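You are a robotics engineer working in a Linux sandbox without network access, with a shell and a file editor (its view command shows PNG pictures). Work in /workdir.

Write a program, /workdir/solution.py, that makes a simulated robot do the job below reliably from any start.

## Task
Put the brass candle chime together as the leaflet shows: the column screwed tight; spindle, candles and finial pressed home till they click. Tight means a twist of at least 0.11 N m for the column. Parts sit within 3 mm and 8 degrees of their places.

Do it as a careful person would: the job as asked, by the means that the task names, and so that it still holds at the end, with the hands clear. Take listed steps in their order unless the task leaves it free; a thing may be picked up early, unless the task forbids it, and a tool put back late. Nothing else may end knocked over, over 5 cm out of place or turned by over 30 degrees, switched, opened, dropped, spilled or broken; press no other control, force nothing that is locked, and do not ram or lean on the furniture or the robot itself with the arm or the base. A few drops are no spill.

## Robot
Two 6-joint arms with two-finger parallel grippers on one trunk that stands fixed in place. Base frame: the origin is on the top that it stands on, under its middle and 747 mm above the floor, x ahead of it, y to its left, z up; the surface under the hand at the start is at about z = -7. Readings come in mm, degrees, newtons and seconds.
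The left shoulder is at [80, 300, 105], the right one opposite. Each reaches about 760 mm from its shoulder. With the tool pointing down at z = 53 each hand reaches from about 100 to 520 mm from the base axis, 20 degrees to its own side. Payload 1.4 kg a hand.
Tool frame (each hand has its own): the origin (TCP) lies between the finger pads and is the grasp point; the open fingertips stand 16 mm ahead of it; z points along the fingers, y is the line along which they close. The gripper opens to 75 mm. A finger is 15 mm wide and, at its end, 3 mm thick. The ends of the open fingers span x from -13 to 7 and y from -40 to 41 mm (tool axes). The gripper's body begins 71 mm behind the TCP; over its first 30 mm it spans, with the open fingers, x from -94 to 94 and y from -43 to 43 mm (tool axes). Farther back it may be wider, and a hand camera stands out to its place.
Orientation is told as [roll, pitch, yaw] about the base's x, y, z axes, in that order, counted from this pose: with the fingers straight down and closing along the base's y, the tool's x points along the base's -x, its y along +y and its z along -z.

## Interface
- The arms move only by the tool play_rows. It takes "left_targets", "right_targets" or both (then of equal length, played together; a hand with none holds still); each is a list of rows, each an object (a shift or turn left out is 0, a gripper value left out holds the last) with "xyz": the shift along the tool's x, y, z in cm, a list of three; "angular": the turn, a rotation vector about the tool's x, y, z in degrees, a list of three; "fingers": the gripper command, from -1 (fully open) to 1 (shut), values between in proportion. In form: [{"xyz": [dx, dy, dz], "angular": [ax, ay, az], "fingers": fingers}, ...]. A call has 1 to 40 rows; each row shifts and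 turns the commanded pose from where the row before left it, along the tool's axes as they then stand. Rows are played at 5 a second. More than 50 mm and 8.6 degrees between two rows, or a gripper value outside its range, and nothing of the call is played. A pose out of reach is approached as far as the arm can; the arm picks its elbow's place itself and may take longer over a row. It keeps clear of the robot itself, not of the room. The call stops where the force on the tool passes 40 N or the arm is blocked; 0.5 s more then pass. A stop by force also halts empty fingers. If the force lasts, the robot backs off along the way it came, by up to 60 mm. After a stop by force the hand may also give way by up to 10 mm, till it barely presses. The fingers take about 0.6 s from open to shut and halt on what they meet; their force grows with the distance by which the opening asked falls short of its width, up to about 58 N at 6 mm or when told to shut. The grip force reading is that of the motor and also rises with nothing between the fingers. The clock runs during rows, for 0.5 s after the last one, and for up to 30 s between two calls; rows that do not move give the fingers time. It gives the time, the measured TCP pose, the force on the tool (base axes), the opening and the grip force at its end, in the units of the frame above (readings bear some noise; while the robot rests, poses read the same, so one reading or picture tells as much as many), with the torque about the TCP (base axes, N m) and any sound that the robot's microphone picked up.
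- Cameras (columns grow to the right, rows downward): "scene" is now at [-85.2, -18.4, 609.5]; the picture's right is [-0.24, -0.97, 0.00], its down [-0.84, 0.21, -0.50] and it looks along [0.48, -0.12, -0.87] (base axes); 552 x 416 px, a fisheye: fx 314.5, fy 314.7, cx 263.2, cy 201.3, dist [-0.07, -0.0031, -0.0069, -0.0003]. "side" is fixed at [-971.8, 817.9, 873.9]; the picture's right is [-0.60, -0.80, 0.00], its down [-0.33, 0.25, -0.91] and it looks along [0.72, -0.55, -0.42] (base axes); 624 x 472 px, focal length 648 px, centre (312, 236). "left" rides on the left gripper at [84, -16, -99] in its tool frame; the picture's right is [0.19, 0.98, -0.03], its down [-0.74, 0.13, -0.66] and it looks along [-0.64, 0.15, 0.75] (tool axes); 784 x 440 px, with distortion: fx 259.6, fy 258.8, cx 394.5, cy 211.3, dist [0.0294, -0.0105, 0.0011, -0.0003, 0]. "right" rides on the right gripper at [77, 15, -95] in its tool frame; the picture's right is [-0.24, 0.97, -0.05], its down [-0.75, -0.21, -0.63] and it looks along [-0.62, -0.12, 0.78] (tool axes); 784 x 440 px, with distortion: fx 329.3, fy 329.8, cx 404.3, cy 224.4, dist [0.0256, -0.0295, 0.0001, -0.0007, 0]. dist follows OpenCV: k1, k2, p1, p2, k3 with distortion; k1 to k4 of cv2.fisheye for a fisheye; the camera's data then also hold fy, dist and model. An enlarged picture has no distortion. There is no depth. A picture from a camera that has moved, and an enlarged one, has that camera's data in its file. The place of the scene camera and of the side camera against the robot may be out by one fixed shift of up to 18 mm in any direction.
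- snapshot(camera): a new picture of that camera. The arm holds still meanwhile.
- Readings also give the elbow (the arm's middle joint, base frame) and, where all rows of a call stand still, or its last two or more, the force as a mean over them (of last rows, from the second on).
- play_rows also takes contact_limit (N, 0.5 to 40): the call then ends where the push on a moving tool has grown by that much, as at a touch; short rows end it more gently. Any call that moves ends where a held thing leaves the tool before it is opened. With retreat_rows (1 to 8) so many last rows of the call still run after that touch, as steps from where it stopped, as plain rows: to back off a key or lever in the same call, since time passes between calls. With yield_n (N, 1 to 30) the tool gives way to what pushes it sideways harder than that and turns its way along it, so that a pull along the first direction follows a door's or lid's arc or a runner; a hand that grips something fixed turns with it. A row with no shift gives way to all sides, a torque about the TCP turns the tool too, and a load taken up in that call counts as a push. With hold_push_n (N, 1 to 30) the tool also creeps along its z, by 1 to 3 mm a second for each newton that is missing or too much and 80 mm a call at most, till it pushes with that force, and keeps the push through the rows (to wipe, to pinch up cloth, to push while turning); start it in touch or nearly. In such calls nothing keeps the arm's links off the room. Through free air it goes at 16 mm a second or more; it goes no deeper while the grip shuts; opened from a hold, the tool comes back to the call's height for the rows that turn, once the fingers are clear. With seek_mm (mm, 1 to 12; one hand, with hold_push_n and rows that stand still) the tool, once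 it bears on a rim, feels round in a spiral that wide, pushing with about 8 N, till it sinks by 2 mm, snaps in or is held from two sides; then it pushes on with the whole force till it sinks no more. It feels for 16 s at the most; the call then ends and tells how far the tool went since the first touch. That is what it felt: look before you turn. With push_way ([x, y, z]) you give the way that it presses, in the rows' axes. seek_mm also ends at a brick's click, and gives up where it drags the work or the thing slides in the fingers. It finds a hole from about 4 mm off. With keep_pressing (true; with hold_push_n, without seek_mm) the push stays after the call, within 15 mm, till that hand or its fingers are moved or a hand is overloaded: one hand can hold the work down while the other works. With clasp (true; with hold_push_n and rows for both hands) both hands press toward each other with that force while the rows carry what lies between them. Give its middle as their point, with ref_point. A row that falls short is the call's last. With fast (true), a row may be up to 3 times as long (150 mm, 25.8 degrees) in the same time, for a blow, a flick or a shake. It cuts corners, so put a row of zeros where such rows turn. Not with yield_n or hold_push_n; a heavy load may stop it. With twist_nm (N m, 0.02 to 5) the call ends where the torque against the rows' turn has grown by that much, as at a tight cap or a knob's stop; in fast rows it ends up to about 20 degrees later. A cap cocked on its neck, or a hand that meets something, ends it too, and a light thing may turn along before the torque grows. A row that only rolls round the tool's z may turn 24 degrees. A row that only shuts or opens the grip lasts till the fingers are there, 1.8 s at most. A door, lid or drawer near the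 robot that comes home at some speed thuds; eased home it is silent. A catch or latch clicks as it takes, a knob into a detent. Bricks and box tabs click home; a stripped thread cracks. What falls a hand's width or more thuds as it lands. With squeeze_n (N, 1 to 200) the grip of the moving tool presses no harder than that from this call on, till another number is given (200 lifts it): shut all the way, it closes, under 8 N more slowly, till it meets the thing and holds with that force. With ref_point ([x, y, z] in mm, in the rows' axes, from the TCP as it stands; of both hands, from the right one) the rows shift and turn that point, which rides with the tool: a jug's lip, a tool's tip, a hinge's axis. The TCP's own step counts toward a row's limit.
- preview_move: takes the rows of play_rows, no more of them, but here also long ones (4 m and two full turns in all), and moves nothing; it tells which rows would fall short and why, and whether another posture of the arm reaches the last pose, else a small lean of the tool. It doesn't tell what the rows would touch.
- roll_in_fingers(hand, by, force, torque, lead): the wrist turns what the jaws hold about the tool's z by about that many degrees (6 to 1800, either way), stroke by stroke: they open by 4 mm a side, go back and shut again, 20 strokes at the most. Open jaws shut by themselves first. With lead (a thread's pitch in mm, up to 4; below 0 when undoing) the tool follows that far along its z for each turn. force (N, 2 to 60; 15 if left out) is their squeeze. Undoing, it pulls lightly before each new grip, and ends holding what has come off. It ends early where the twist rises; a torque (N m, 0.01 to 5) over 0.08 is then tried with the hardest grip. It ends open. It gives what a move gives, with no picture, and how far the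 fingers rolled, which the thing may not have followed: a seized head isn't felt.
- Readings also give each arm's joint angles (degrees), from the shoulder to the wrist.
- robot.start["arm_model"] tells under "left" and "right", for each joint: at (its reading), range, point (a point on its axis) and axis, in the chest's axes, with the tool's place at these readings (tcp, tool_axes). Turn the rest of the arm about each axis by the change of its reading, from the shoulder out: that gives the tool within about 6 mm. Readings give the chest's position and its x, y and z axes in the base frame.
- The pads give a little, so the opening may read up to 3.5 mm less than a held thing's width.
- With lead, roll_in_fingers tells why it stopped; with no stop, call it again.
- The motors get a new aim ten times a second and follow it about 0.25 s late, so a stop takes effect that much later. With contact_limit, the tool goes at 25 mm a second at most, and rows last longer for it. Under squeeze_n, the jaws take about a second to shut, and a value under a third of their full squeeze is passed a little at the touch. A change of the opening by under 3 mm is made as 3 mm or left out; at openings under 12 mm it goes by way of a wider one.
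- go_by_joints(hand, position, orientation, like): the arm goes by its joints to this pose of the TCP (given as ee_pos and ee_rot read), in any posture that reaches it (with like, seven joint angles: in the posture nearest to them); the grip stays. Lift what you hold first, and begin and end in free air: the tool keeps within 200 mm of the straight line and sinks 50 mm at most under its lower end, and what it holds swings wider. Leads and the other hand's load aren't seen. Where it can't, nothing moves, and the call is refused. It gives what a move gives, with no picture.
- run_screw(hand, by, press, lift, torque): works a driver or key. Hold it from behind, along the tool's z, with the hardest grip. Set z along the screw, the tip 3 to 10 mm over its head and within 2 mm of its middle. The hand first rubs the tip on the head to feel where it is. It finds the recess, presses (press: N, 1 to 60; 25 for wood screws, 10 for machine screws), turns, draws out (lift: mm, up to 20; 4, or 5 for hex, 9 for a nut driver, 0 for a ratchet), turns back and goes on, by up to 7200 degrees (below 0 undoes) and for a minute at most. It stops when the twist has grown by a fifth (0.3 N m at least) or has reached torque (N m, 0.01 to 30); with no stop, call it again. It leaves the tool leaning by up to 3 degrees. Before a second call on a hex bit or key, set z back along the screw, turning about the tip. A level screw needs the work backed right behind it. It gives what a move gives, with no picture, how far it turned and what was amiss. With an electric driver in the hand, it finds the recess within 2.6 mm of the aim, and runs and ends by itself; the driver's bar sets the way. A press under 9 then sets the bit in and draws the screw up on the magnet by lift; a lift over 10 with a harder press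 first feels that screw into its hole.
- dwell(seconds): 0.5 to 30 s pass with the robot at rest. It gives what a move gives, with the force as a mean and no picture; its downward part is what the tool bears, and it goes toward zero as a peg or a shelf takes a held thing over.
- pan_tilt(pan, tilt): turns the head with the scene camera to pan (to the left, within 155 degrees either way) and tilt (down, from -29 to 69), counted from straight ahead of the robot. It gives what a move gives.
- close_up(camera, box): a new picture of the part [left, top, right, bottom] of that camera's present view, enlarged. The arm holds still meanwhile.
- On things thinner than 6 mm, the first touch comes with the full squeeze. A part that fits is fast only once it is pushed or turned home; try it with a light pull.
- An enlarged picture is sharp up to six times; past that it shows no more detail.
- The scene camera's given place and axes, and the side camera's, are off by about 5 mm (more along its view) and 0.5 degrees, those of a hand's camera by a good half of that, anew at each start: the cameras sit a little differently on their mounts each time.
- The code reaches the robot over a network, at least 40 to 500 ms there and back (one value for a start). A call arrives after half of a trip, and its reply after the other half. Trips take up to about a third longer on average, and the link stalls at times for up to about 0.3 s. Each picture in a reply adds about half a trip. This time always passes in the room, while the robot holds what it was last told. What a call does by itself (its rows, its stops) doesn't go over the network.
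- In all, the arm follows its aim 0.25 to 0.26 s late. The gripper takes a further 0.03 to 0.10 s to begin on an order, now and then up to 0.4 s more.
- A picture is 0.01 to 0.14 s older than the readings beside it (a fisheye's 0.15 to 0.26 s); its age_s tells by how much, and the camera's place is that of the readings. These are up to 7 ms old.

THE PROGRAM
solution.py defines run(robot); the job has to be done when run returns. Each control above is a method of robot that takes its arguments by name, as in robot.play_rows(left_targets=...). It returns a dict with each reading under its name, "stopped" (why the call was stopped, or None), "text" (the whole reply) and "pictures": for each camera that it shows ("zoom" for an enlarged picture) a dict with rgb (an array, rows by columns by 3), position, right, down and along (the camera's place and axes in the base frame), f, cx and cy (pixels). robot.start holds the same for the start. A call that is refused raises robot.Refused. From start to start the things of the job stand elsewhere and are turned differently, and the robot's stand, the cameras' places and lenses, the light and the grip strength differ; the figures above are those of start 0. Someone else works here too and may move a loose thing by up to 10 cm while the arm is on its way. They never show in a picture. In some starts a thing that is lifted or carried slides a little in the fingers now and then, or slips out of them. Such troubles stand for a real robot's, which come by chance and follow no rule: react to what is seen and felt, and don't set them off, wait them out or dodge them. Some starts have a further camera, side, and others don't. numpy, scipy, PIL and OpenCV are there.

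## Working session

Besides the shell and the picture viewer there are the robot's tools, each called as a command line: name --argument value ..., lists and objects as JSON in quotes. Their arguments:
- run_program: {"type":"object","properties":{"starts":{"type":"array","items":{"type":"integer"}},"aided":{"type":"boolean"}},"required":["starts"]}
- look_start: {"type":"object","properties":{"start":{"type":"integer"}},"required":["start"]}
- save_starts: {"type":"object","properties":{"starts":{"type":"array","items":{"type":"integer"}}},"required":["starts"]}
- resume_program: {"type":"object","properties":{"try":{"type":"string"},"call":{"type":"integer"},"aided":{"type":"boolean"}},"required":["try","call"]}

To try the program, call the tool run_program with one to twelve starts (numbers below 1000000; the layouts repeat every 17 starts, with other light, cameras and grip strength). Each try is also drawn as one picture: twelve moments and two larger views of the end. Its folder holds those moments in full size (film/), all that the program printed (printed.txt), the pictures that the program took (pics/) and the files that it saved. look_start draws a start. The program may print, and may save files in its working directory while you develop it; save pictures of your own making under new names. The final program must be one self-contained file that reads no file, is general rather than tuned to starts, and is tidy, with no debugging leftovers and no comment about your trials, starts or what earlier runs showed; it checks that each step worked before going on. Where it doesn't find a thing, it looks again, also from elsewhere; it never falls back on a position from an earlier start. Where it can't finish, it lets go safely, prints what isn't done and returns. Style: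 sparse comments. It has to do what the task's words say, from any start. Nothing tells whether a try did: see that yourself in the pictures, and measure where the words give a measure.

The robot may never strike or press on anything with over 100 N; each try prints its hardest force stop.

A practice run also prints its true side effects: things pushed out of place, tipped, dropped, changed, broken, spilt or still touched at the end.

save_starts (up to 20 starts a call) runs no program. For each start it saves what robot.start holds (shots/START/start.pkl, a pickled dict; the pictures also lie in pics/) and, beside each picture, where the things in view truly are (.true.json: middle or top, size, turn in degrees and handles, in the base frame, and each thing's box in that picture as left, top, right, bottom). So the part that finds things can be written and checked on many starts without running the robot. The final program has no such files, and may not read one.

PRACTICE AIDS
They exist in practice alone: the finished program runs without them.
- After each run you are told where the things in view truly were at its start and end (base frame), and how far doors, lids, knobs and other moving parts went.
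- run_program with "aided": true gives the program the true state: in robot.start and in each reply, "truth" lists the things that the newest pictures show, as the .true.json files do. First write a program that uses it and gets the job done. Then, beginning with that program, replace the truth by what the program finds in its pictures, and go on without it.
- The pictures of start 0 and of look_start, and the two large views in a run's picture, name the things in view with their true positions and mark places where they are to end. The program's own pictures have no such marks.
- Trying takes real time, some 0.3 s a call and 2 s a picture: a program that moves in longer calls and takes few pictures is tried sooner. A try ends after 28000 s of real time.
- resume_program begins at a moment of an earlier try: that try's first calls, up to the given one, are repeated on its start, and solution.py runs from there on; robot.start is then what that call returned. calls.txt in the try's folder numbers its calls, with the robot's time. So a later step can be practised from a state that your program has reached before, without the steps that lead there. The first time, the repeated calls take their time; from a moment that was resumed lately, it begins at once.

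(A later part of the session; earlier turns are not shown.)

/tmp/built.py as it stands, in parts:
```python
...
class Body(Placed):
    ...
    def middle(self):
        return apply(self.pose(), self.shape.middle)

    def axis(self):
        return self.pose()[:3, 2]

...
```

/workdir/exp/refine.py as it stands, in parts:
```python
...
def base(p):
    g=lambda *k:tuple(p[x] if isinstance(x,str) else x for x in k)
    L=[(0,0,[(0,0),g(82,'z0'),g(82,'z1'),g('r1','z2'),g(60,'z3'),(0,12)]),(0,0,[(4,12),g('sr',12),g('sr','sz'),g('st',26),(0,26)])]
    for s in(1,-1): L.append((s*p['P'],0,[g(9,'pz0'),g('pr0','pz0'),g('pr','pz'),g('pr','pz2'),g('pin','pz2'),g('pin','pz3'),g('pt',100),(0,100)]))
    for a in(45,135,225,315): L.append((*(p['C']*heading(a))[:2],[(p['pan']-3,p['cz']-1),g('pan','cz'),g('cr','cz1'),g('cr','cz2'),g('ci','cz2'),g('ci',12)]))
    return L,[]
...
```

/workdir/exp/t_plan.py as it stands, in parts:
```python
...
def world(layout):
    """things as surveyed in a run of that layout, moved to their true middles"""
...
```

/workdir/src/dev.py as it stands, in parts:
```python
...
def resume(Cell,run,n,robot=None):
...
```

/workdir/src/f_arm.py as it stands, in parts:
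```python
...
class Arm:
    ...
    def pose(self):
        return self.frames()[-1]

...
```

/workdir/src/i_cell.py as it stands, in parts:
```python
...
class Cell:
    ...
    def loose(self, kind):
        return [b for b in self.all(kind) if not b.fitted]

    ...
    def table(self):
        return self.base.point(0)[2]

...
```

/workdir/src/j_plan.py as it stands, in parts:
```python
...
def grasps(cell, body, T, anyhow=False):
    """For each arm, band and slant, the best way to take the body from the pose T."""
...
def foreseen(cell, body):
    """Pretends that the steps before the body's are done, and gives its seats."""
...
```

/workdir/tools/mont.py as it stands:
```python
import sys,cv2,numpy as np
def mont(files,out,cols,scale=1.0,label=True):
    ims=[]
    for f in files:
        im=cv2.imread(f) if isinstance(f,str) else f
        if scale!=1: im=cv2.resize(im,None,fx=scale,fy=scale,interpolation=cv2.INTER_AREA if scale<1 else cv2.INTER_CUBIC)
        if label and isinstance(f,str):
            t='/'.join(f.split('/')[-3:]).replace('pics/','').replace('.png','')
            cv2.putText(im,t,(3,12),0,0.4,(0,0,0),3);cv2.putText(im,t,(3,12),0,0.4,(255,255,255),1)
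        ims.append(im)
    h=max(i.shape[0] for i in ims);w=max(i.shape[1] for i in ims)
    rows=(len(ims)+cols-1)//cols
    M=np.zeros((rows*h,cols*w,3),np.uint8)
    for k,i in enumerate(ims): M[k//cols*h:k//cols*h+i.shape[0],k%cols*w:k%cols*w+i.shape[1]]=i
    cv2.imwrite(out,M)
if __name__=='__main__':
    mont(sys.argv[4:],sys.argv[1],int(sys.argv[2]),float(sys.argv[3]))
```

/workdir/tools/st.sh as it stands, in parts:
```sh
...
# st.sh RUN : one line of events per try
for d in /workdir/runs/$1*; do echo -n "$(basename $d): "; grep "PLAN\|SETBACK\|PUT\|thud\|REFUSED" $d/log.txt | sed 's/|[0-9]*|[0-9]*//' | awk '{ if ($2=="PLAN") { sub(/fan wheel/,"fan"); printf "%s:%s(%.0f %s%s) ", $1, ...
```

View /workdir/runs/038_start14/film.png

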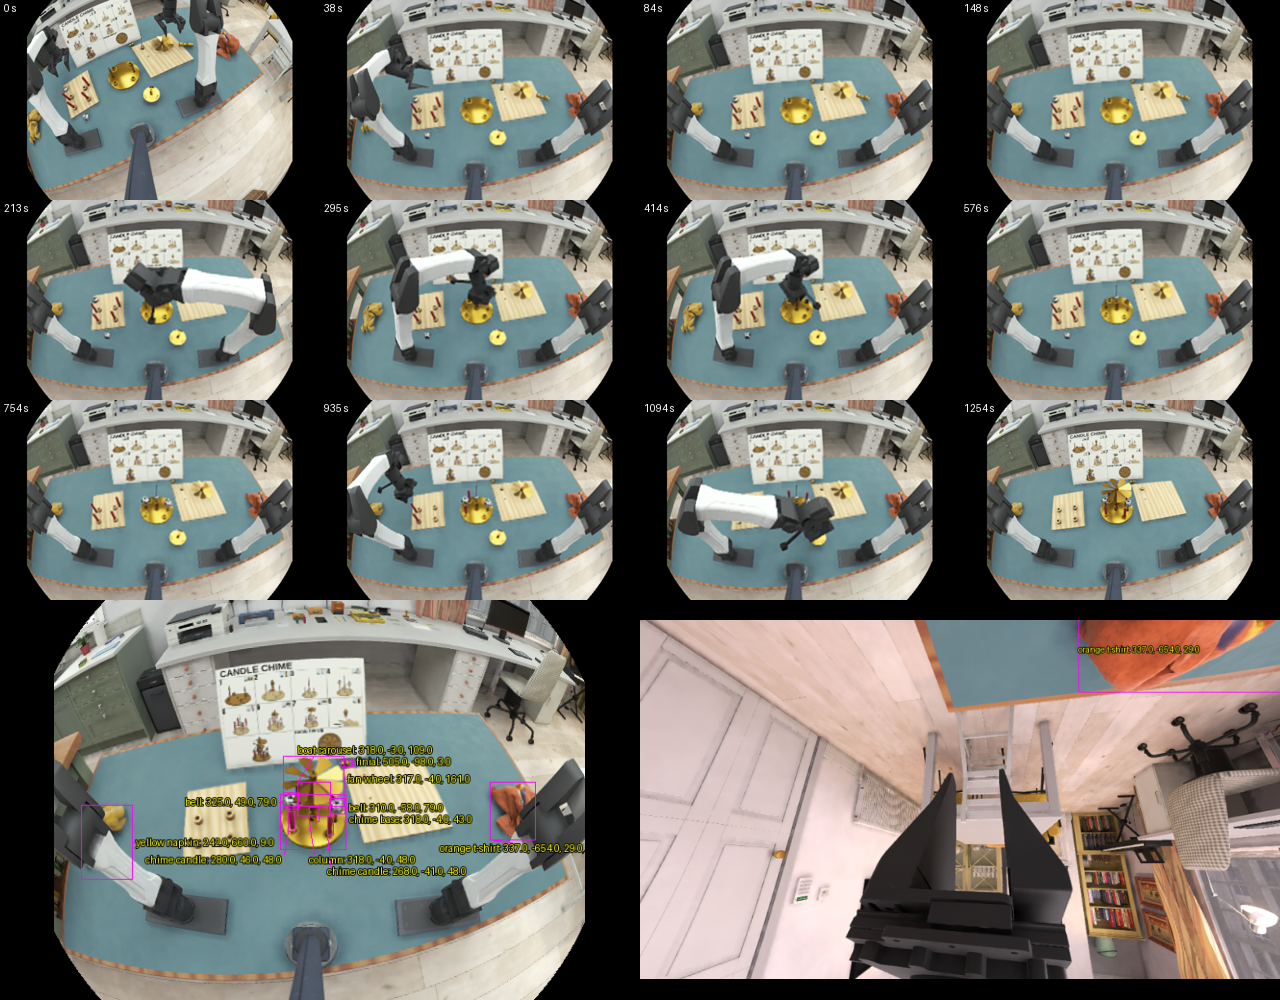

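```bash
cd /workdir && ls runs/038_start14/ck*; cat exp/t_plan.py; cat exp/t_diag.py; grep -n "finial\|sweep" runs/038_start14/log.txt | head -30 | cut -c1-170
```

```text
runs/038_start14/ck275.pkl
runs/038_start14/ck329.pkl
runs/038_start14/ck343.pkl
runs/038_start14/ck391.pkl
runs/038_start14/ck437.pkl
runs/038_start14/ck486.pkl
runs/038_start14/ck534.pkl
runs/038_start14/ck580.pkl
runs/038_start14/ck626.pkl
runs/038_start14/ck671.pkl
runs/038_start14/ck714.pkl
runs/038_start14/ck719.pkl
runs/038_start14/ck724.pkl
runs/038_start14/ck729.pkl
runs/038_start14/ck734.pkl
runs/038_start14/ck739.pkl
runs/038_start14/ck744.pkl
runs/038_start14/ck749.pkl
runs/038_start14/ck754.pkl
runs/038_start14/ck759.pkl
runs/038_start14/ck764.pkl
runs/038_start14/ck769.pkl
runs/038_start14/ck774.pkl
runs/038_start14/ck779.pkl
runs/038_start14/ck784.pkl
runs/038_start14/ck789.pkl
runs/038_start14/ck87.pkl
import sys; sys.path[:0]=['/workdir/src','/workdir/tools']
from m_main import *; import m_main,rec,pickle,glob,time,json,re
dev.S['out']='/tmp'
RUNS={4:'034_start21',8:'034_start25',13:'034_start30',16:'034_start33',15:'036_start15'}
def truth(layout):
    T={}
    for f in sorted(glob.glob(f'/workdir/shots/{layout}/pics/*.true.json')):
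        for t in json.load(open(f))['things']: T[(t['name'],tuple(t.get('centre',[0])))]=t
    return list(T.values())
def world(layout):
    """things as surveyed in a run of that layout, moved to their true middles"""
    run=RUNS.get(layout,'035_start%d'%layout)
    c=dev.resume(Cell,run,min(int(re.findall(r'ck(\d+)',f)[0]) for f in glob.glob(f'/workdir/runs/{run}/ck*.pkl')))
    T=truth(layout); T+=[t for t in dev.S['all'] if all(u['name']!=t['name'] for u in T)]; d=0
    for b in c.bodies[::-1]:
        if b.kind is LEAFLET: b.put(shifted(b.pose(),d*(layout in (2,14))),spread(1,1)); continue
        t=min((t for t in T if t['name'].endswith(b.kind.name)),key=lambda t:norm(b.middle()-t['centre'])); T.remove(t); p=np.array(t['centre']); R=b.pose()[:3,:3]
        if b.kind is CANDLE: p=p+2.9*UP
        if b.kind.colour=='wood': p[2]=t['foot_top_z'][0]+b.shape.middle[2]
        if b.kind is SPINDLE: R=np.eye(3)
        if b.kind is CAROUSEL and layout==12:
            import t_ident; c2,L=t_ident.load(run); b2=c2.all(CAROUSEL)[0]; dev.S['echo']=False; c2.identify(b2,t_ident.view_of(c2,L,57),pose()); R=b2.pose()[:3,:3]
        if b.kind is PARTS_BOARD: d=(p-b.middle())*(1,1,0)
        b.put(pose(R,p)@pose(p=-b.shape.middle),spread(1,1)); b.found=True
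    c.clutter=np.vstack([c.clutter]+[b.point(0)+HOLDER for b in c.all(SPINDLE)+c.all(CANDLE)])
    return c
def fix(c,b,seat): b.put(c.base.pose()@seat.pose(),spread(.1,.1),c.base); b.seat=seat; b.secure=True; c.base.riders.append(b)
def simulate(c,show=7):
    out=[]
    while seats:=c.open_seats():
        t0=time.process_time(); s=''; cost=99
        for _ in range(5):
            try: b,g=next_pick(c)
            except Setback: s+=seats[0].kind.name[:3]+' NONE%s%s'%((b:=c.loose(seats[0].kind)[0]).middle().round(),b.axis().round(1)); break
            s+='%s %s%d%s'%(b.kind.name[:3],g.arm.side[0],g.slant,'s'*(g.spare<16)); cost=dev.S.pop('cost',-1); g.cost=g.slant=0
            if b.kind is seats[0].kind and (k:=to_seat(c,b,b.pose(),seats,[g])[2]) is not None: s+='(%.0f)'%cost; fix(c,b,seats[k]); break
            goal=to_spot(c,b,[g])[2]
            s+='>%s%s '%('stand' if goal[2,2]>.9 else 'LAY',goal[:2,3].astype(int)); b.put(goal,spread(1,1))
        else: s+='LOOP'
        if seats==c.open_seats(): cost=99; fix(c,c.loose(seats[0].kind)[0],seats[0])
        dt=time.process_time()-t0
        if cost>show or '>' in s and show<50: out.append(s+' %.0fs'%dt*int(dt>12))
    return '; '.join(out)
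if __name__=='__main__':
  for L in map(int,sys.argv[1:]): print(L,simulate(world(L)),flush=True)
from t_plan import *
def diag(c,b):
    print(b.kind.name,b.middle().round(),'axis',b.axis().round(2),'base',c.base.middle().round())
    print('  grasps',[(g.arm.side[0],g.slant,round(g.cost,1)) for g in grasps(c,b,b.pose())])
    print('  spots',[tuple(s[:2].astype(int).tolist()) for s in free_spots(c,b)])
def upto(c,kind):
    while (seats:=c.open_seats())[0].kind is not kind:
        fix(c,next(b for b in c.all(seats[0].kind) if not b.fitted),seats[0])
    return c,c.all(kind)[0]
if __name__=='__main__':
    c=dev.resume(Cell,'034_start21',744); diag(c,c.all(FINIAL)[0])
    for L,k in ((5,FINIAL),(9,FINIAL),(14,FINIAL),(6,COLUMN),(12,CAROUSEL)): print(L); diag(*upto(world(L),k))
27:16|54|15 candidate finial 0.45 [ 409.79 -699.41   21.12]
28:17|56|15 candidate finial 0.37 [484.07 -89.07  13.15]
70:59|154|22 sweep parts board [ 90.   -40.     7.88]
76:64|168|24 sweep parts board [ 60.   260.     7.88]
77:64|169|24 sweep parts board [  90.   -400.      7.88]
82:70|183|27 sweep parts board [120.   470.     7.88]
84:73|188|28 sweep parts board [120.   200.     7.88]
85:74|190|28 sweep parts board [150.   -10.     7.88]
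96:78|201|31 sweep parts board [ 150.   -280.      7.88]
103:81|208|33 sweep spindle [ 480.   -340.      7.88]
667:714|1781|73 CHECKPOINT next finial
668:714|1781|73 SETBACK the finial cannot be taken up as it lies
671:719|1786|73 CHECKPOINT next finial
672:719|1786|74 SETBACK the finial cannot be taken up as it lies
675:724|1791|74 CHECKPOINT next finial
676:724|1791|74 SETBACK the finial cannot be taken up as it lies
679:729|1796|75 CHECKPOINT next finial
680:729|1796|75 SETBACK the finial cannot be taken up as it lies
682:734|1801|75 CHECKPOINT next finial
683:734|1801|75 SETBACK the finial cannot be taken up as it lies
686:739|1806|76 CHECKPOINT next finial
687:739|1806|76 SETBACK the finial cannot be taken up as it lies
690:744|1811|76 CHECKPOINT next finial
691:744|1811|76 SETBACK the finial cannot be taken up as it lies
694:749|1815|77 CHECKPOINT next finial
695:749|1816|77 SETBACK the finial cannot be taken up as it lies
698:754|1820|77 CHECKPOINT next finial
699:754|1820|78 SETBACK the finial cannot be taken up as it lies
702:759|1825|78 CHECKPOINT next finial
703:759|1825|78 SETBACK the finial cannot be taken up as it lies
```

```bash
cd /workdir && sed -n '1,36p;66,112p' runs/038_start14/log.txt | sed 's/  */ /g; s/\[ /[/g; s/ \]/]/g; s/|[0-9]*|[0-9]*//' | cut -c1-130; grep "fini" runs/038_start14/log.txt | grep -v "SETB\|CHECK" | cut -c1-140 | head -20; ls runs/038_start14/pics | head -20
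```

```text
8 candidate base 0.70 [302.14 7.45 46.69]
9 identify #1 s/base:0.83(260,1.00) 0.77 0.82 0.92 off [-15. 8.1 7.] tilt 0/0
9 candidate leaflet 0.90 [571.1 64.06 137.48]
9 identify #2 s/leaf:1.00(180,1.00) 0.93 1.00 0.73 off [-39.5 5.7 8.8] tilt 0/0
9 candidate parts board 0.80 [369.3 -227.04 10.71]
9 identify #3 s/parto:0.85(260,1.00) 0.82 0.41 0.75 off [-17. 7.4 7.4] tilt 0/0
9 identify #4 s/parto:0.85(260,1.00) 0.79 0.41 0.75 off [-17. 7.4 7.4] tilt 0/0
9 candidate parts board 0.33 [310.39 224.37 14.11]
9 identify #5 s/parto:0.85(260,1.00) 0.81 0.41 0.75 off [-17.1 7.4 7.4] tilt 0/0
9 identify #6 s/parto:0.53(260,1.00) 0.48 0.31 0.74 off [-9.7 19.8 7.7] tilt 0/0
9 candidate candle board 0.86 [294.9 263.47 6.54]
9 identify #7 s/candb:0.93(200,1.00) 0.87 0.93 0.80 off [-18.5 8.1 2.6] tilt 0/0
9 candidate fan wheel 0.73 [427.13 -251.73 17.21]
10 identify #8 s/fan e:0.93(260,1.00) 0.81 0.92 0.65 off [-14.6 7.2 4.3] tilt 0/0
10 candidate carousel 0.79 [138.97 -87.97 38.99]
11 identify #9 s/carol:0.89(260,1.00) 0.77 0.89 0.69 off [-15.8 7.6 3.1] tilt 0/0
11 candidate column 0.56 [373.34 -377.07 15.15]
12 identify #10 s/colu:0.66(260,1.00) 0.59 0.63 0.77 off [-14.7 6.4 3.2] tilt 97/97
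12 candidate candle 0.79 [244.05 213.25 42.37]
13 identify #11 s/cand:0.81(169,1.00) 0.76 0.62 1.00 off [-14.3 10.6 8.7] tilt 5/0
13 candidate candle 0.77 [318.15 197.77 48.57]
14 identify #12 s/cand:0.93(167,1.00) 0.87 0.82 1.00 off [-17.4 9.1 9.5] tilt 0/0
14 candidate candle 0.83 [278.54 325.43 49.5]
15 identify #13 s/cand:0.89(167,1.00) 0.90 0.74 1.00 off [-16.2 10. 7.5] tilt 0/0
15 candidate candle 0.74 [222.33 299.65 54.71]
16 identify #14 s/cand:0.81(170,1.00) 0.77 0.64 1.00 off [-15.8 11.4 10.2] tilt 6/0
16 candidate finial 0.45 [409.79 -699.41 21.12]
17 candidate finial 0.37 [484.07 -89.07 13.15]
18 identify #15 s/fini:0.72(181,1.00) 0.64 0.67 0.95 off [-9.4 6.9 -2.2] tilt 81/84
18 candidate bell 0.59 [147.83 238.8 22.02]
19 identify #16 s/bell:0.76(195,1.00) 0.79 0.80 0.65 off [-18.5 8.7 7.7] tilt 1/0
19 candidate bell 0.55 [352.71 348.5 21.94]
20 identify #17 s/bell:0.80(202,1.00) 0.61 0.79 0.45 off [-18.4 8.9 7.3] tilt 2/0
22 sight #18 l/jaws:0.92(124,1.00) [-2.1 2. 2.3] [3.2 3.3 3.2] 0.00
23 sight #19 l/base:0.86(260,1.00) [23.6 -11.1 9.3] [10.6 9.5 16.5] 0.00
26 sight #20 l/base:0.81(257,0.99) [-5.8 -11.6 0.9] [8.3 9.1 4.9] 0.00
59 sight #61 s/bell:0.86(196,1.00) [-0.1 -0.1 0.4] [0.9 0.9 1.7] 0.00
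59 candidate parts board 0.76 [385.88 -234.32 4.49]
59 identify #63 s/parto:0.87(251,0.97) 0.78 0.38 0.76 off [-1.3 0.5 0.1] tilt 0/0
59 identify #64 s/parto:0.87(251,0.97) 0.76 0.38 0.76 off [-1.3 0.5 0.1] tilt 0/0
59 sweep parts board [90. -40. 7.88]
61 sight #65 r/base:0.75(257,0.99) [-1.1 0.6 1.3] [2.7 1.7 2.5] 0.00
61 sight #66 r/candb:0.98(48,0.24) [0.5 -0.3 -0.3] [0.9 0.8 1.] 0.00
61 sight #67 r/carol:0.75(247,0.95) [-1.6 0.6 3.5] [0.8 0.8 1.2] 0.18
61 candidate spindle 0.47 [308.56 -113.94 9.27]
62 candidate spindle 0.34 [-90.84 -233.06 3.19]
64 sweep parts board [60. 260. 7.88]
64 sweep parts board [90. -400. 7.88]
66 sight #68 r/carol:0.83(127,0.31) [-0.2 -0.8 1.4] [3. 3.3 3.3] 0.00
66 candidate spindle 0.50 [-32.38 -391.18 4.32]
67 candidate spindle 0.45 [-58.98 -355.24 3.16]
68 candidate spindle 0.35 [-58.59 -274.87 -1.38]
70 sweep parts board [120. 470. 7.88]
72 candidate spindle 0.37 [46.61 409.65 2.06]
73 sweep parts board [120. 200. 7.88]
74 sweep parts board [150. -10. 7.88]
76 sight #69 r/base:0.81(260,1.00) [-0.8 0.5 0.1] [2.6 1.7 2.2] 0.00
76 sight #70 r/candb:0.98(85,0.42) [0.1 0.3 0.5] [0.8 0.8 0.9] 0.00
76 candidate parts board 0.53 [328.12 287.03 8.68]
76 identify #75 r/parto:0.80(92,0.31) 0.54 0.65 0.62 off [-70.9 532.2 0.8] tilt 0/0
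76 identify #76 r/parto:0.78(94,0.32) 0.54 0.65 0.68 off [-59.2 524. 0.8] tilt 0/0
76 candidate parts board 0.37 [364.87 -237.16 2.92]
76 identify #77 r/parto:0.78(94,0.32) 0.53 0.65 0.68 off [-59.2 524. 0.8] tilt 0/0
76 identify #78 r/parto:0.81(92,0.31) 0.53 0.44 0.77 off [0.1 0.4 0.9] tilt 0/0
76 candidate spindle 0.40 [-78.22 123.62 2.45]
77 candidate spindle 0.39 [378.9 169.49 4.]
78 sweep parts board [150. -280. 7.88]
80 sight #79 r/fan e:0.88(260,0.97) [-0.1 -0.3 1.2] [2.3 2.2 2.4] 0.00
80 sight #80 r/carol:0.71(138,0.38) [0.5 -0.3 0.3] [0.9 0.9 1.2] 0.00
80 sight #81 r/colu:0.46(85,0.33) [-2.4 1.3 4.] [1.5 1.3 1.9] 0.00
80 candidate parts board 0.68 [386.66 -234.41 4.96]
80 identify #82 r/parto:0.83(167,0.57) 0.70 0.45 0.81 off [-0.3 -0.1 0.3] tilt 0/0
80 candidate spindle 0.35 [-51.49 -67.39 -8.53]
81 sweep spindle [480. -340. 7.88]
83 sight #83 r/parto:0.91(148,0.51) [-0.5 0.1 -0.9] [2. 1.8 1.5] 0.00
83 sight #84 r/fan e:0.91(260,0.92) [0.2 0. 0.6] [0.8 0.8 1.] 0.00
83 sight #85 r/colu:0.47(260,1.00) [-0.8 0.5 1.6] [1.5 1.3 1.9] 0.00
84 sight #86 r/colu:0.79(260,1.00) [-1.1 0.4 1.8] [1.5 1.3 1.9] 0.00
84 candidate spindle 0.46 [340.72 -376.32 0.85]
85 candidate spindle 0.43 [276.57 -328.13 -4.63]
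86 candidate spindle 0.40 [439.21 -357.13 8.65]
87 CHECKPOINT next column
87 PLAN column 7.63 right 62 24.60 16 3.83 off [-0.1 -1.1 -1.] tilt 98/97
16|54|15 candidate finial 0.45 [ 409.79 -699.41   21.12]
17|56|15 candidate finial 0.37 [484.07 -89.07  13.15]
18|57|16   identify #15 s/fini:0.72(181,1.00) 0.64 0.67 0.95 off [-9.4  6.9 -2.2] tilt 81/84
57|149|19   sight #58 s/fini:0.35(180,1.00) [-0.4  0.3  0.7] [2.4 0.8 2.6] 0.00
272|641|40   sight #144 s/fini:0.37(182,1.00) [ 1.6 -0.1 -1.3] [1.9 0.7 2.1] 0.00
280|655|42   sight #155 r/fini:0.77(172,1.00) [-9.4  1.9  8.3] [1.6 0.8 1.8] 0.94
327|779|44   sight #197 s/fini:0.36(180,1.00) [-2.3 -1.2 -3. ] [0.8 0.8 1.1] 0.49
340|805|46   sight #224 s/fini:0.37(148,1.00) [ 3.7 -0.5 -2.8] [2.8 0.8 3. ] 0.00
390|933|51   sight #269 s/fini:0.33(182,1.00) [ 2.8 -0.2 -2.3] [1.9 0.7 2.1] 0.00
436|1061|53   sight #309 s/fini:0.37(180,1.00) [1.  0.2 0.1] [1.6 0.7 1.7] 0.00
485|1193|57   sight #350 s/fini:0.35(179,1.00) [-0.   0.1  0.5] [1.5 0.7 1.6] 0.00
533|1324|60   sight #392 s/fini:0.34(182,1.00) [ 0.8  0.  -0.4] [1.4 0.7 1.4] 0.00
579|1434|63   sight #431 s/fini:0.38(181,1.00) [-0.4  0.1  0.8] [1.3 0.7 1.4] 0.00
625|1553|66   sight #465 s/fini:0.36(147,1.00) [-0.2  0.2  0.6] [1.2 0.7 1.3] 0.00
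670|1672|70   sight #503 s/fini:0.34(179,1.00) [-0.1  0.2  0.6] [1.2 0.7 1.2] 0.00
713|1780|73   sight #553 s/fini:0.33(179,1.00) [ 1.6 -0.1 -1.2] [1.2 0.7 1.2] 0.00
718|1785|73   sight #559 s/fini:0.36(181,1.00) [0.2 0.2 0.4] [1.1 0.7 1.2] 0.00
723|1790|74   sight #565 s/fini:0.37(180,1.00) [-0.2  0.3  0.9] [1.1 0.7 1.2] 0.00
728|1795|74   sight #571 s/fini:0.38(144,1.00) [-0.3  0.1  0.7] [1.1 0.7 1.1] 0.00
733|1800|75   sight #577 s/fini:0.39(179,1.00) [ 0.6 -0.1 -0. ] [1.  0.7 1.1] 0.00
000_left.json
000_left.png
000_right.json
000_right.png
000_scene.json
000_scene.png
000_side.json
000_side.png
002_scene.json
002_scene.png
007_zoom.json
007_zoom.png
008_zoom.json
008_zoom.png
009_zoom.json
009_zoom.png
010_zoom.json
010_zoom.png
011_zoom.json
011_zoom.png
```

```bash
cd /workdir/exp && cat > t_diag.py <<'EOF'
from t_plan import *
def gl(c,b,**k): return [(g.arm.side[0],g.slant,g.band.width,g.spare,round(float(g.cost),1)) for g in grasps(c,b,b.pose(),**k)]
def diag(c,b):
    print(b.kind.name,b.middle().round(1),'axis',b.axis().round(2),'base',c.base.middle().round(),'table',c.table().round(1),dev.off(b))
    print('  now',gl(c,b,anyhow=True))
    with foreseen(c,b): print('  later',gl(c,b,anyhow=True))
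if __name__=='__main__':
    for n in map(int,sys.argv[3:]):
        c=dev.resume(Cell,sys.argv[1],n); diag(c,c.loose(eval(sys.argv[2]))[0])
EOF
python3 t_diag.py 038_start14 FINIAL 87 275 329 437 671 714; python3 -c "
from t_diag import *
c=world(14); diag(c,c.all(FINIAL)[0]); print(c.all(LEAFLET)[0].pose())
c=dev.resume(Cell,'038_start14',714); print(c.all(LEAFLET)[0].pose())"; python3 ../tools/mont.py /tmp/m.png 2 1 ../runs/038_start14/dbg/0155.jpg ../runs/038_start14/dbg/0015.jpg
```

```text
finial [ 514.5 -100.    -7.8] axis [ 0.05 -0.99  0.16] base [317.  -3.  43.] table -6.8 off [  9.5  -2.  -10.8] tilt 81/84
  now []
  later []
finial [ 515.5 -100.1   -8.9] axis [ 0.05 -0.99  0.16] base [317.  -3.  43.] table -6.8 off [ 10.5  -2.1 -11.9] tilt 81/84
  now []
  later []
finial [512.8 -99.8  -5.9] axis [ 0.05 -0.98  0.17] base [317.  -3.  43.] table -6.6 off [ 7.8 -1.8 -8.9] tilt 80/84
  now []
  later []
finial [ 516.2 -100.4   -9.3] axis [ 0.05 -0.99  0.16] base [317.  -3.  44.] table -6.4 off [ 11.2  -2.4 -12.3] tilt 81/84
  now []
  later []
finial [ 516.8 -100.3   -9.8] axis [ 0.05 -0.99  0.16] base [317.  -3.  44.] table -6.2 off [ 11.8  -2.3 -12.8] tilt 81/84
  now []
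  later []
finial [ 516.9 -100.3   -9.9] axis [ 0.05 -0.99  0.16] base [317.  -3.  44.] table -6.2 off [ 11.9  -2.3 -12.9] tilt 81/84
  now []
  later []
finial [505. -98.   3.] axis [ 0.05 -0.98  0.16] base [317.  -4.  43.] table -7.0 off [0. 0. 0.] tilt 81/84
  now [('r', -46, 16, 9, 5.6), ('r', -54, 16, 9, 8.6), ('r', -62, 16, 9, 10.5), ('r', 72, 16, 9, 10.4), ('r', -72, 16, 9, 10.1), ('r', -82, 16, 9, 10.8), ('l', 124, 16, 16, 7.8)]
  later [('r', -36, 16, 9, 7.1), ('r', -46, 16, 9, 5.3), ('r', -54, 16, 9, 8.6), ('r', -62, 16, 9, 9.3), ('r', 72, 16, 9, 10.4), ('r', -72, 16, 9, 10.1), ('r', 82, 16, 9, 10.1), ('r', -82, 16, 9, 10.8), ('r', 90, 16, 9, 11.1), ('l', 124, 16, 16, 7.8)]
[[  0.99  -0.12  -0.   523.69]
 [  0.12   0.99  -0.    52.33]
 [  0.     0.     1.    -7.89]
 [  0.     0.     0.     1.  ]]
[[  0.99  -0.11  -0.   512.7 ]
 [  0.11   0.99   0.    47.15]
 [  0.    -0.     1.    -5.13]
 [  0.     0.     0.     1.  ]]
```

View /tmp/m.png

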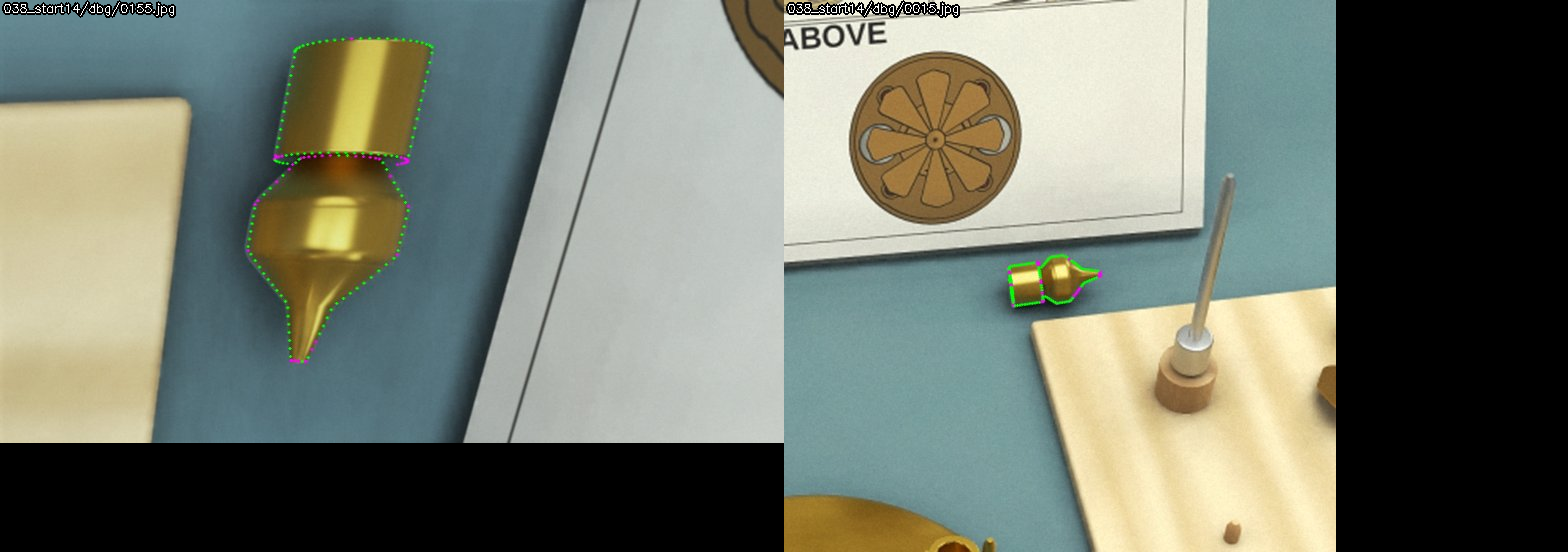

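```bash
cd /workdir && cat > tools/at.sh <<'EOF'
#!/bin/bash
# at.sh runpattern from to [width] : log between calls
f=$(ls -d /workdir/runs/*$1 | tail -1)/log.txt
awk -F'|' -v a=$2 -v b=$3 '$1+0>=a && $1+0<=b' $f | sed 's/  */ /g; s/\[ /[/g; s/ \]/]/g; s/|[0-9]*|[0-9]*//' | cut -c1-${4:-150}
EOF
chmod +x tools/at.sh; tools/at.sh 038_start3 483 503; tools/at.sh 038_start3 601 611; echo; tools/at.sh 038_start4 736 770 | grep -v "settle\|s/"; echo; tools/at.sh 038_start6 88 107 | grep -v "settle"; echo;  tools/at.sh 038_start12 59 69
```

```text
483 CHECKPOINT next candle
483 PLAN candle 4.23 left 36 12 16 0.01 off [0.8 -0.9 14.5] tilt 0/0
486 sight #324 l/cand:0.60(163,1.00) [0.7 0.7 0.3] [1.9 2.2 1.7] 0.00
486 sight #325 l/cand:0.78(152,0.93) [-4.3 -3.9 -9.9] [1.9 2.2 1.7] 1.00
487 identify #326 l/cand:0.74(165,1.00) 0.69 0.56 1.00 off [0. -1.8 3.2] tilt 1/0
487 SETBACK the candle is not where it was
492 CHECKPOINT next candle
492 PLAN candle 4.32 left 36 12 16 0.13 off [0. -1.8 3.2] tilt 1/0
495 sight #336 l/cand:0.71(164,1.00) [0.6 1.8 0.2] [3.3 3. 2.4] 0.00
495 sight #337 l/cand:0.72(164,1.00) [-0.9 -4.3 -1.7] [3.3 3. 2.4] 0.00
496 sight #338 l/candb:0.96(83,0.41) [1.3 -1.9 1.2] [2.2 2. 1.5] 0.00
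496 sight #339 l/cand:0.70(164,1.00) [0.1 -0.5 -0.3] [0.7 1.1 0.8] 0.00
496 sight #340 l/cand:0.26(164,1.00) [-1.5 0.4 1.9] [1.1 1. 1.] 0.00
497 sight #341 l/cand:0.21(163,1.00) [-1. 0.5 1.1] [1.1 1. 1.] 0.00
497 sight #342 l/cand:0.17(162,1.00) [-3.2 3.4 1.8] [1.1 1. 1.] 0.68
497 sight #343 l/cand:0.59(140,0.86) [-3.9 -8.2 10.] [1.1 1. 1.] 1.00
497 SETBACK something has been moved
502 candidate candle 0.69 [373.36 145.1 41.36]
503 identify #352 s/cand:0.77(167,1.00) 0.74 0.73 1.00 off [2.4 -0.2 2.8] tilt 2/0
503 CHECKPOINT next candle
503 PLAN candle 4.16 left 36 12 16 0.00 off [2.4 -0.2 2.8] tilt 2/0
602 CHECKPOINT next carousel
602 PLAN carousel 3.69 right 0 12 16 1.71 off [-2.4 -1.4 -1.4] tilt 0/0
605 sight #425 r/carol:0.07(260,1.00) [-2.9 5.7 -1.5] [1.9 2.3 1.4] 0.02
605 sight #426 r/carol:0.19(260,0.88) [-5.2 14.9 -5.8] [1.9 2.3 1.4] 1.00
606 identify #427 r/carol:0.85(227,0.71) 0.70 0.84 0.50 off [-2.4 -3.6 -2.5] tilt 0/0
606 SETBACK the carousel is not where it was
611 CHECKPOINT next carousel
611 PLAN carousel 4.48 right 36 12 16 3.16 off [-2.4 -3.6 -2.5] tilt 0/0

736 CHECKPOINT next finial
736 PLAN finial 30.44 right -112 18.80 16 6.27 off [-1.5 -1.4 -0.5] tilt 84/84
739 sight #628 r/fini:0.83(165,1.00) [0.1 0.1 -0.4] [2.2 1.4 1.3] 0.00
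740 sight #629 r/base:0.80(232,0.37) [0.2 -0.1 0.2] [0.9 0.8 1.] 0.00
740 sight #630 r/parto:0.90(169,0.57) [0.1 0.8 0.7] [0.8 0.7 0.8] 0.00
743 sight #632 r/fini:0.80(175,1.00) [-0.2 0.1 0.4] [1.2 1. 0.9] 0.00
745 sight #633 r/fini:0.82(176,1.00) [0.3 -0.5 0.2] [1.1 0.9 0.8] 0.00
745 grasp miss [-0.05 -0.61 0.29]
746 closed 17.30 18.80 [-0.2 0.8 0.4]
748 sight #634 r/fini:0.86(130,0.74) [-0.5 0. 0.3] [2.4 1. 2.4] 0.00
748 in hand [0.46 -0.33 0.23 -0.12 0.83 0.68] 17.30
748 PUT finial [167.4 55.65 4.54] [-0.97 0.24 0.09]
749 >> play_rows stopped in row 6 (right hand): the held thing left the tool; the commanded pose is now the measured one [stopped in row 6 (right hand
749 SETBACK the right arm was stopped in row 6 (right hand): the held thing left the tool; the commanded pose is now the measured one
755 candidate finial 0.64 [214.69 -337.08 13.03]
756 CHECKPOINT next finial
756 PLAN finial 22.42 right -90 16 16 4.47 off [-1.2 -1.8 -0.8] tilt 86/86
759 sight #640 r/fini:0.89(174,1.00) [-0.6 0.7 0.5] [2.7 2. 2.8] 0.00
760 sight #641 r/base:0.80(240,0.30) [0.2 -0.2 0.1] [1.1 0.9 1.3] 0.00
760 sight #642 r/parto:0.90(198,0.72) [-0.1 0.3 0.5] [0.7 0.7 0.8] 0.00
762 sight #644 r/fini:0.88(177,1.00) [0.2 -0.1 -0.2] [1.3 1. 0.9] 0.00
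766 sight #645 r/fini:0.89(179,1.00) [0.2 0.2 0.4] [1.2 1. 0.9] 0.00
766 grasp miss [-0.07 0.79 -0.88]
767 closed 14.80 16 [0. 0.2 0.4]
769 sight #646 r/fini:0.80(144,0.82) [0.1 -0.4 -1.] [2.4 0.9 2.4] 0.00
769 in hand [0.64 -0.03 -0.18 0.05 0. -0.21] 14.80
769 PUT finial [154.35 77.4 4.54] [-0.24 -0.97 0.09]

88 CHECKPOINT next column
88 PLAN column 3.68 right -46 15 16 0.91 off [2. -0.7 0.3] tilt 89/88
91 sight #92 r/colu:0.85(258,1.00) [-0.8 0.2 0.1] [2.5 2.7 3.1] 0.00
92 sight #93 r/base:0.57(254,0.62) [1.4 -0.5 0.3] [1.3 1.6 1.6] 0.00
92 sight #94 r/candb:0.88(144,0.72) [0. -0.2 0.3] [0.9 0.8 0.8] 0.00
92 sight #95 r/carol:0.87(97,0.27) [-1.6 0.5 3.3] [0.9 0.8 1.1] 0.19
92 sight #96 r/colu:0.78(258,1.00) [-0.2 -0.9 -0.5] [0.9 1. 1.] 0.00
94 sight #97 r/colu:0.83(246,1.00) [1.3 0.2 0.1] [1.5 1.4 1.5] 0.00
97 sight #98 r/colu:0.75(239,1.00) [0.2 0.1 0.2] [1.1 1.2 1.3] 0.00
97 grasp miss [-0.3 -0.27 0.12]
98 closed 13.50 15 [-0.4 -0.9 0.9]
99 >> play_rows stopped in row 5 (right hand): the held thing left the tool; the commanded pose is now the measured one [stopped in row 5 (right hand)
99 SETBACK the right arm was stopped in row 5 (right hand): the held thing left the tool; the commanded pose is now the measured one
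105 sight #111 s/bell:0.51(201,1.00) [0.9 -0. -1.4] [1. 0.7 1.2] 0.00
106 candidate column 0.56 [146.86 84.87 -0.04]
107 identify #114 s/colu:0.78(260,1.00) 0.67 0.64 0.75 off [0.5 -0.6 0.5] tilt 88/88
107 CHECKPOINT next column
107 PLAN column 6.95 right -62 24.60 16 2.07 off [0.5 -0.6 0.5] tilt 88/88

59 identify #61 r/carol:0.81(247,0.95) 0.57 0.78 0.87 off [0. -2.5 -0.2] tilt 123/123
59 CHECKPOINT next column
59 PLAN column 12.28 right -72 24 16 2.24 off [0.6 -2.2 -0.7] tilt 89/89
62 sight #62 r/colu:0.03(260,1.00) [-1.4 -0.4 -1.6] [2.3 2.1 2.] 0.00
62 sight #63 r/colu:0.08(260,1.00) [0.5 -11. -3.9] [2.3 2.1 2.] 0.96
63 identify #64 r/colu:0.84(180,0.68) 0.70 0.82 0.65 off [0.3 -0.9 -0.2] tilt 88/88
63 SETBACK the column is not where it was
68 sight #75 s/fini:0.48(173,0.96) [0.7 -0.4 -0.7] [0.8 0.8 1.] 0.00
69 CHECKPOINT next column
69 PLAN column 19.42 right -100 24 16 2.51 off [0.3 -0.9 -0.2] tilt 88/88
```

```bash
cd /workdir && grep "/cand:" runs/038_start3/log.txt | awk '$NF>0.3' | sed 's/  */ /g; s/\[ /[/g; s/ \]/]/g; s/|[0-9]*|[0-9]*//' | cut -c1-140 | head -30; python3 tools/mont.py /tmp/m.png 3 0.6 runs/038_start3/dbg/{0324,0325,0340,0343,0336,0337}.jpg
```

```text
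13 identify #8 s/cand:0.73(166,1.00) 0.73 0.62 1.00 off [-1. 6.1 6.5] tilt 0/0
14 identify #9 s/cand:0.81(168,1.00) 0.77 0.54 1.00 off [0.8 7. 8.] tilt 7/0
14 identify #10 s/cand:0.87(97,0.58) 0.76 0.72 1.00 off [4.1 9. 4.6] tilt 8/0
15 identify #11 s/cand:0.81(169,1.00) 0.73 0.62 1.00 off [0.4 6.9 7.4] tilt 6/0
16 identify #12 s/cand:0.83(171,1.00) 0.76 0.66 1.00 off [0.1 6.8 8.7] tilt 7/0
410 sight #262 l/cand:0.85(117,0.70)
410 sight #263 s/cand:0.86(49,0.29)
415 sight #268 l/cand:0.82(118,0.71)
426 sight #272 l/cand:0.94(131,0.82)
436 sight #286 l/cand:0.81(164,1.00) [-2.8 -0.6 -2.3] [1.3 1.4 0.9] 0.33
458 sight #300 l/cand:0.86(125,0.77)
458 sight #301 s/cand:0.97(74,0.45)
465 sight #306 l/cand:0.83(125,0.77)
465 sight #307 s/cand:0.93(70,0.42)
477 sight #312 l/cand:0.88(131,0.80)
477 sight #313 s/cand:0.93(75,0.45)
486 sight #325 l/cand:0.78(152,0.93) [-4.3 -3.9 -9.9] [1.9 2.2 1.7] 1.00
487 identify #326 l/cand:0.74(165,1.00) 0.69 0.56 1.00 off [0. -1.8 3.2] tilt 1/0
497 sight #342 l/cand:0.17(162,1.00) [-3.2 3.4 1.8] [1.1 1. 1.] 0.68
497 sight #343 l/cand:0.59(140,0.86) [-3.9 -8.2 10.] [1.1 1. 1.] 1.00
503 identify #352 s/cand:0.77(167,1.00) 0.74 0.73 1.00 off [2.4 -0.2 2.8] tilt 2/0
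525 sight #369 l/cand:0.83(107,0.75)
525 sight #370 s/cand:0.91(77,0.46)
532 sight #375 l/cand:0.83(107,0.75)
532 sight #376 s/cand:0.86(77,0.46)
544 sight #381 l/cand:0.92(131,0.80)
544 sight #382 s/cand:0.90(134,0.81)
577 sight #405 r/cand:0.94(114,0.79)
577 sight #406 s/cand:0.91(68,0.41)
584 sight #410 r/cand:0.92(114,0.79)
```

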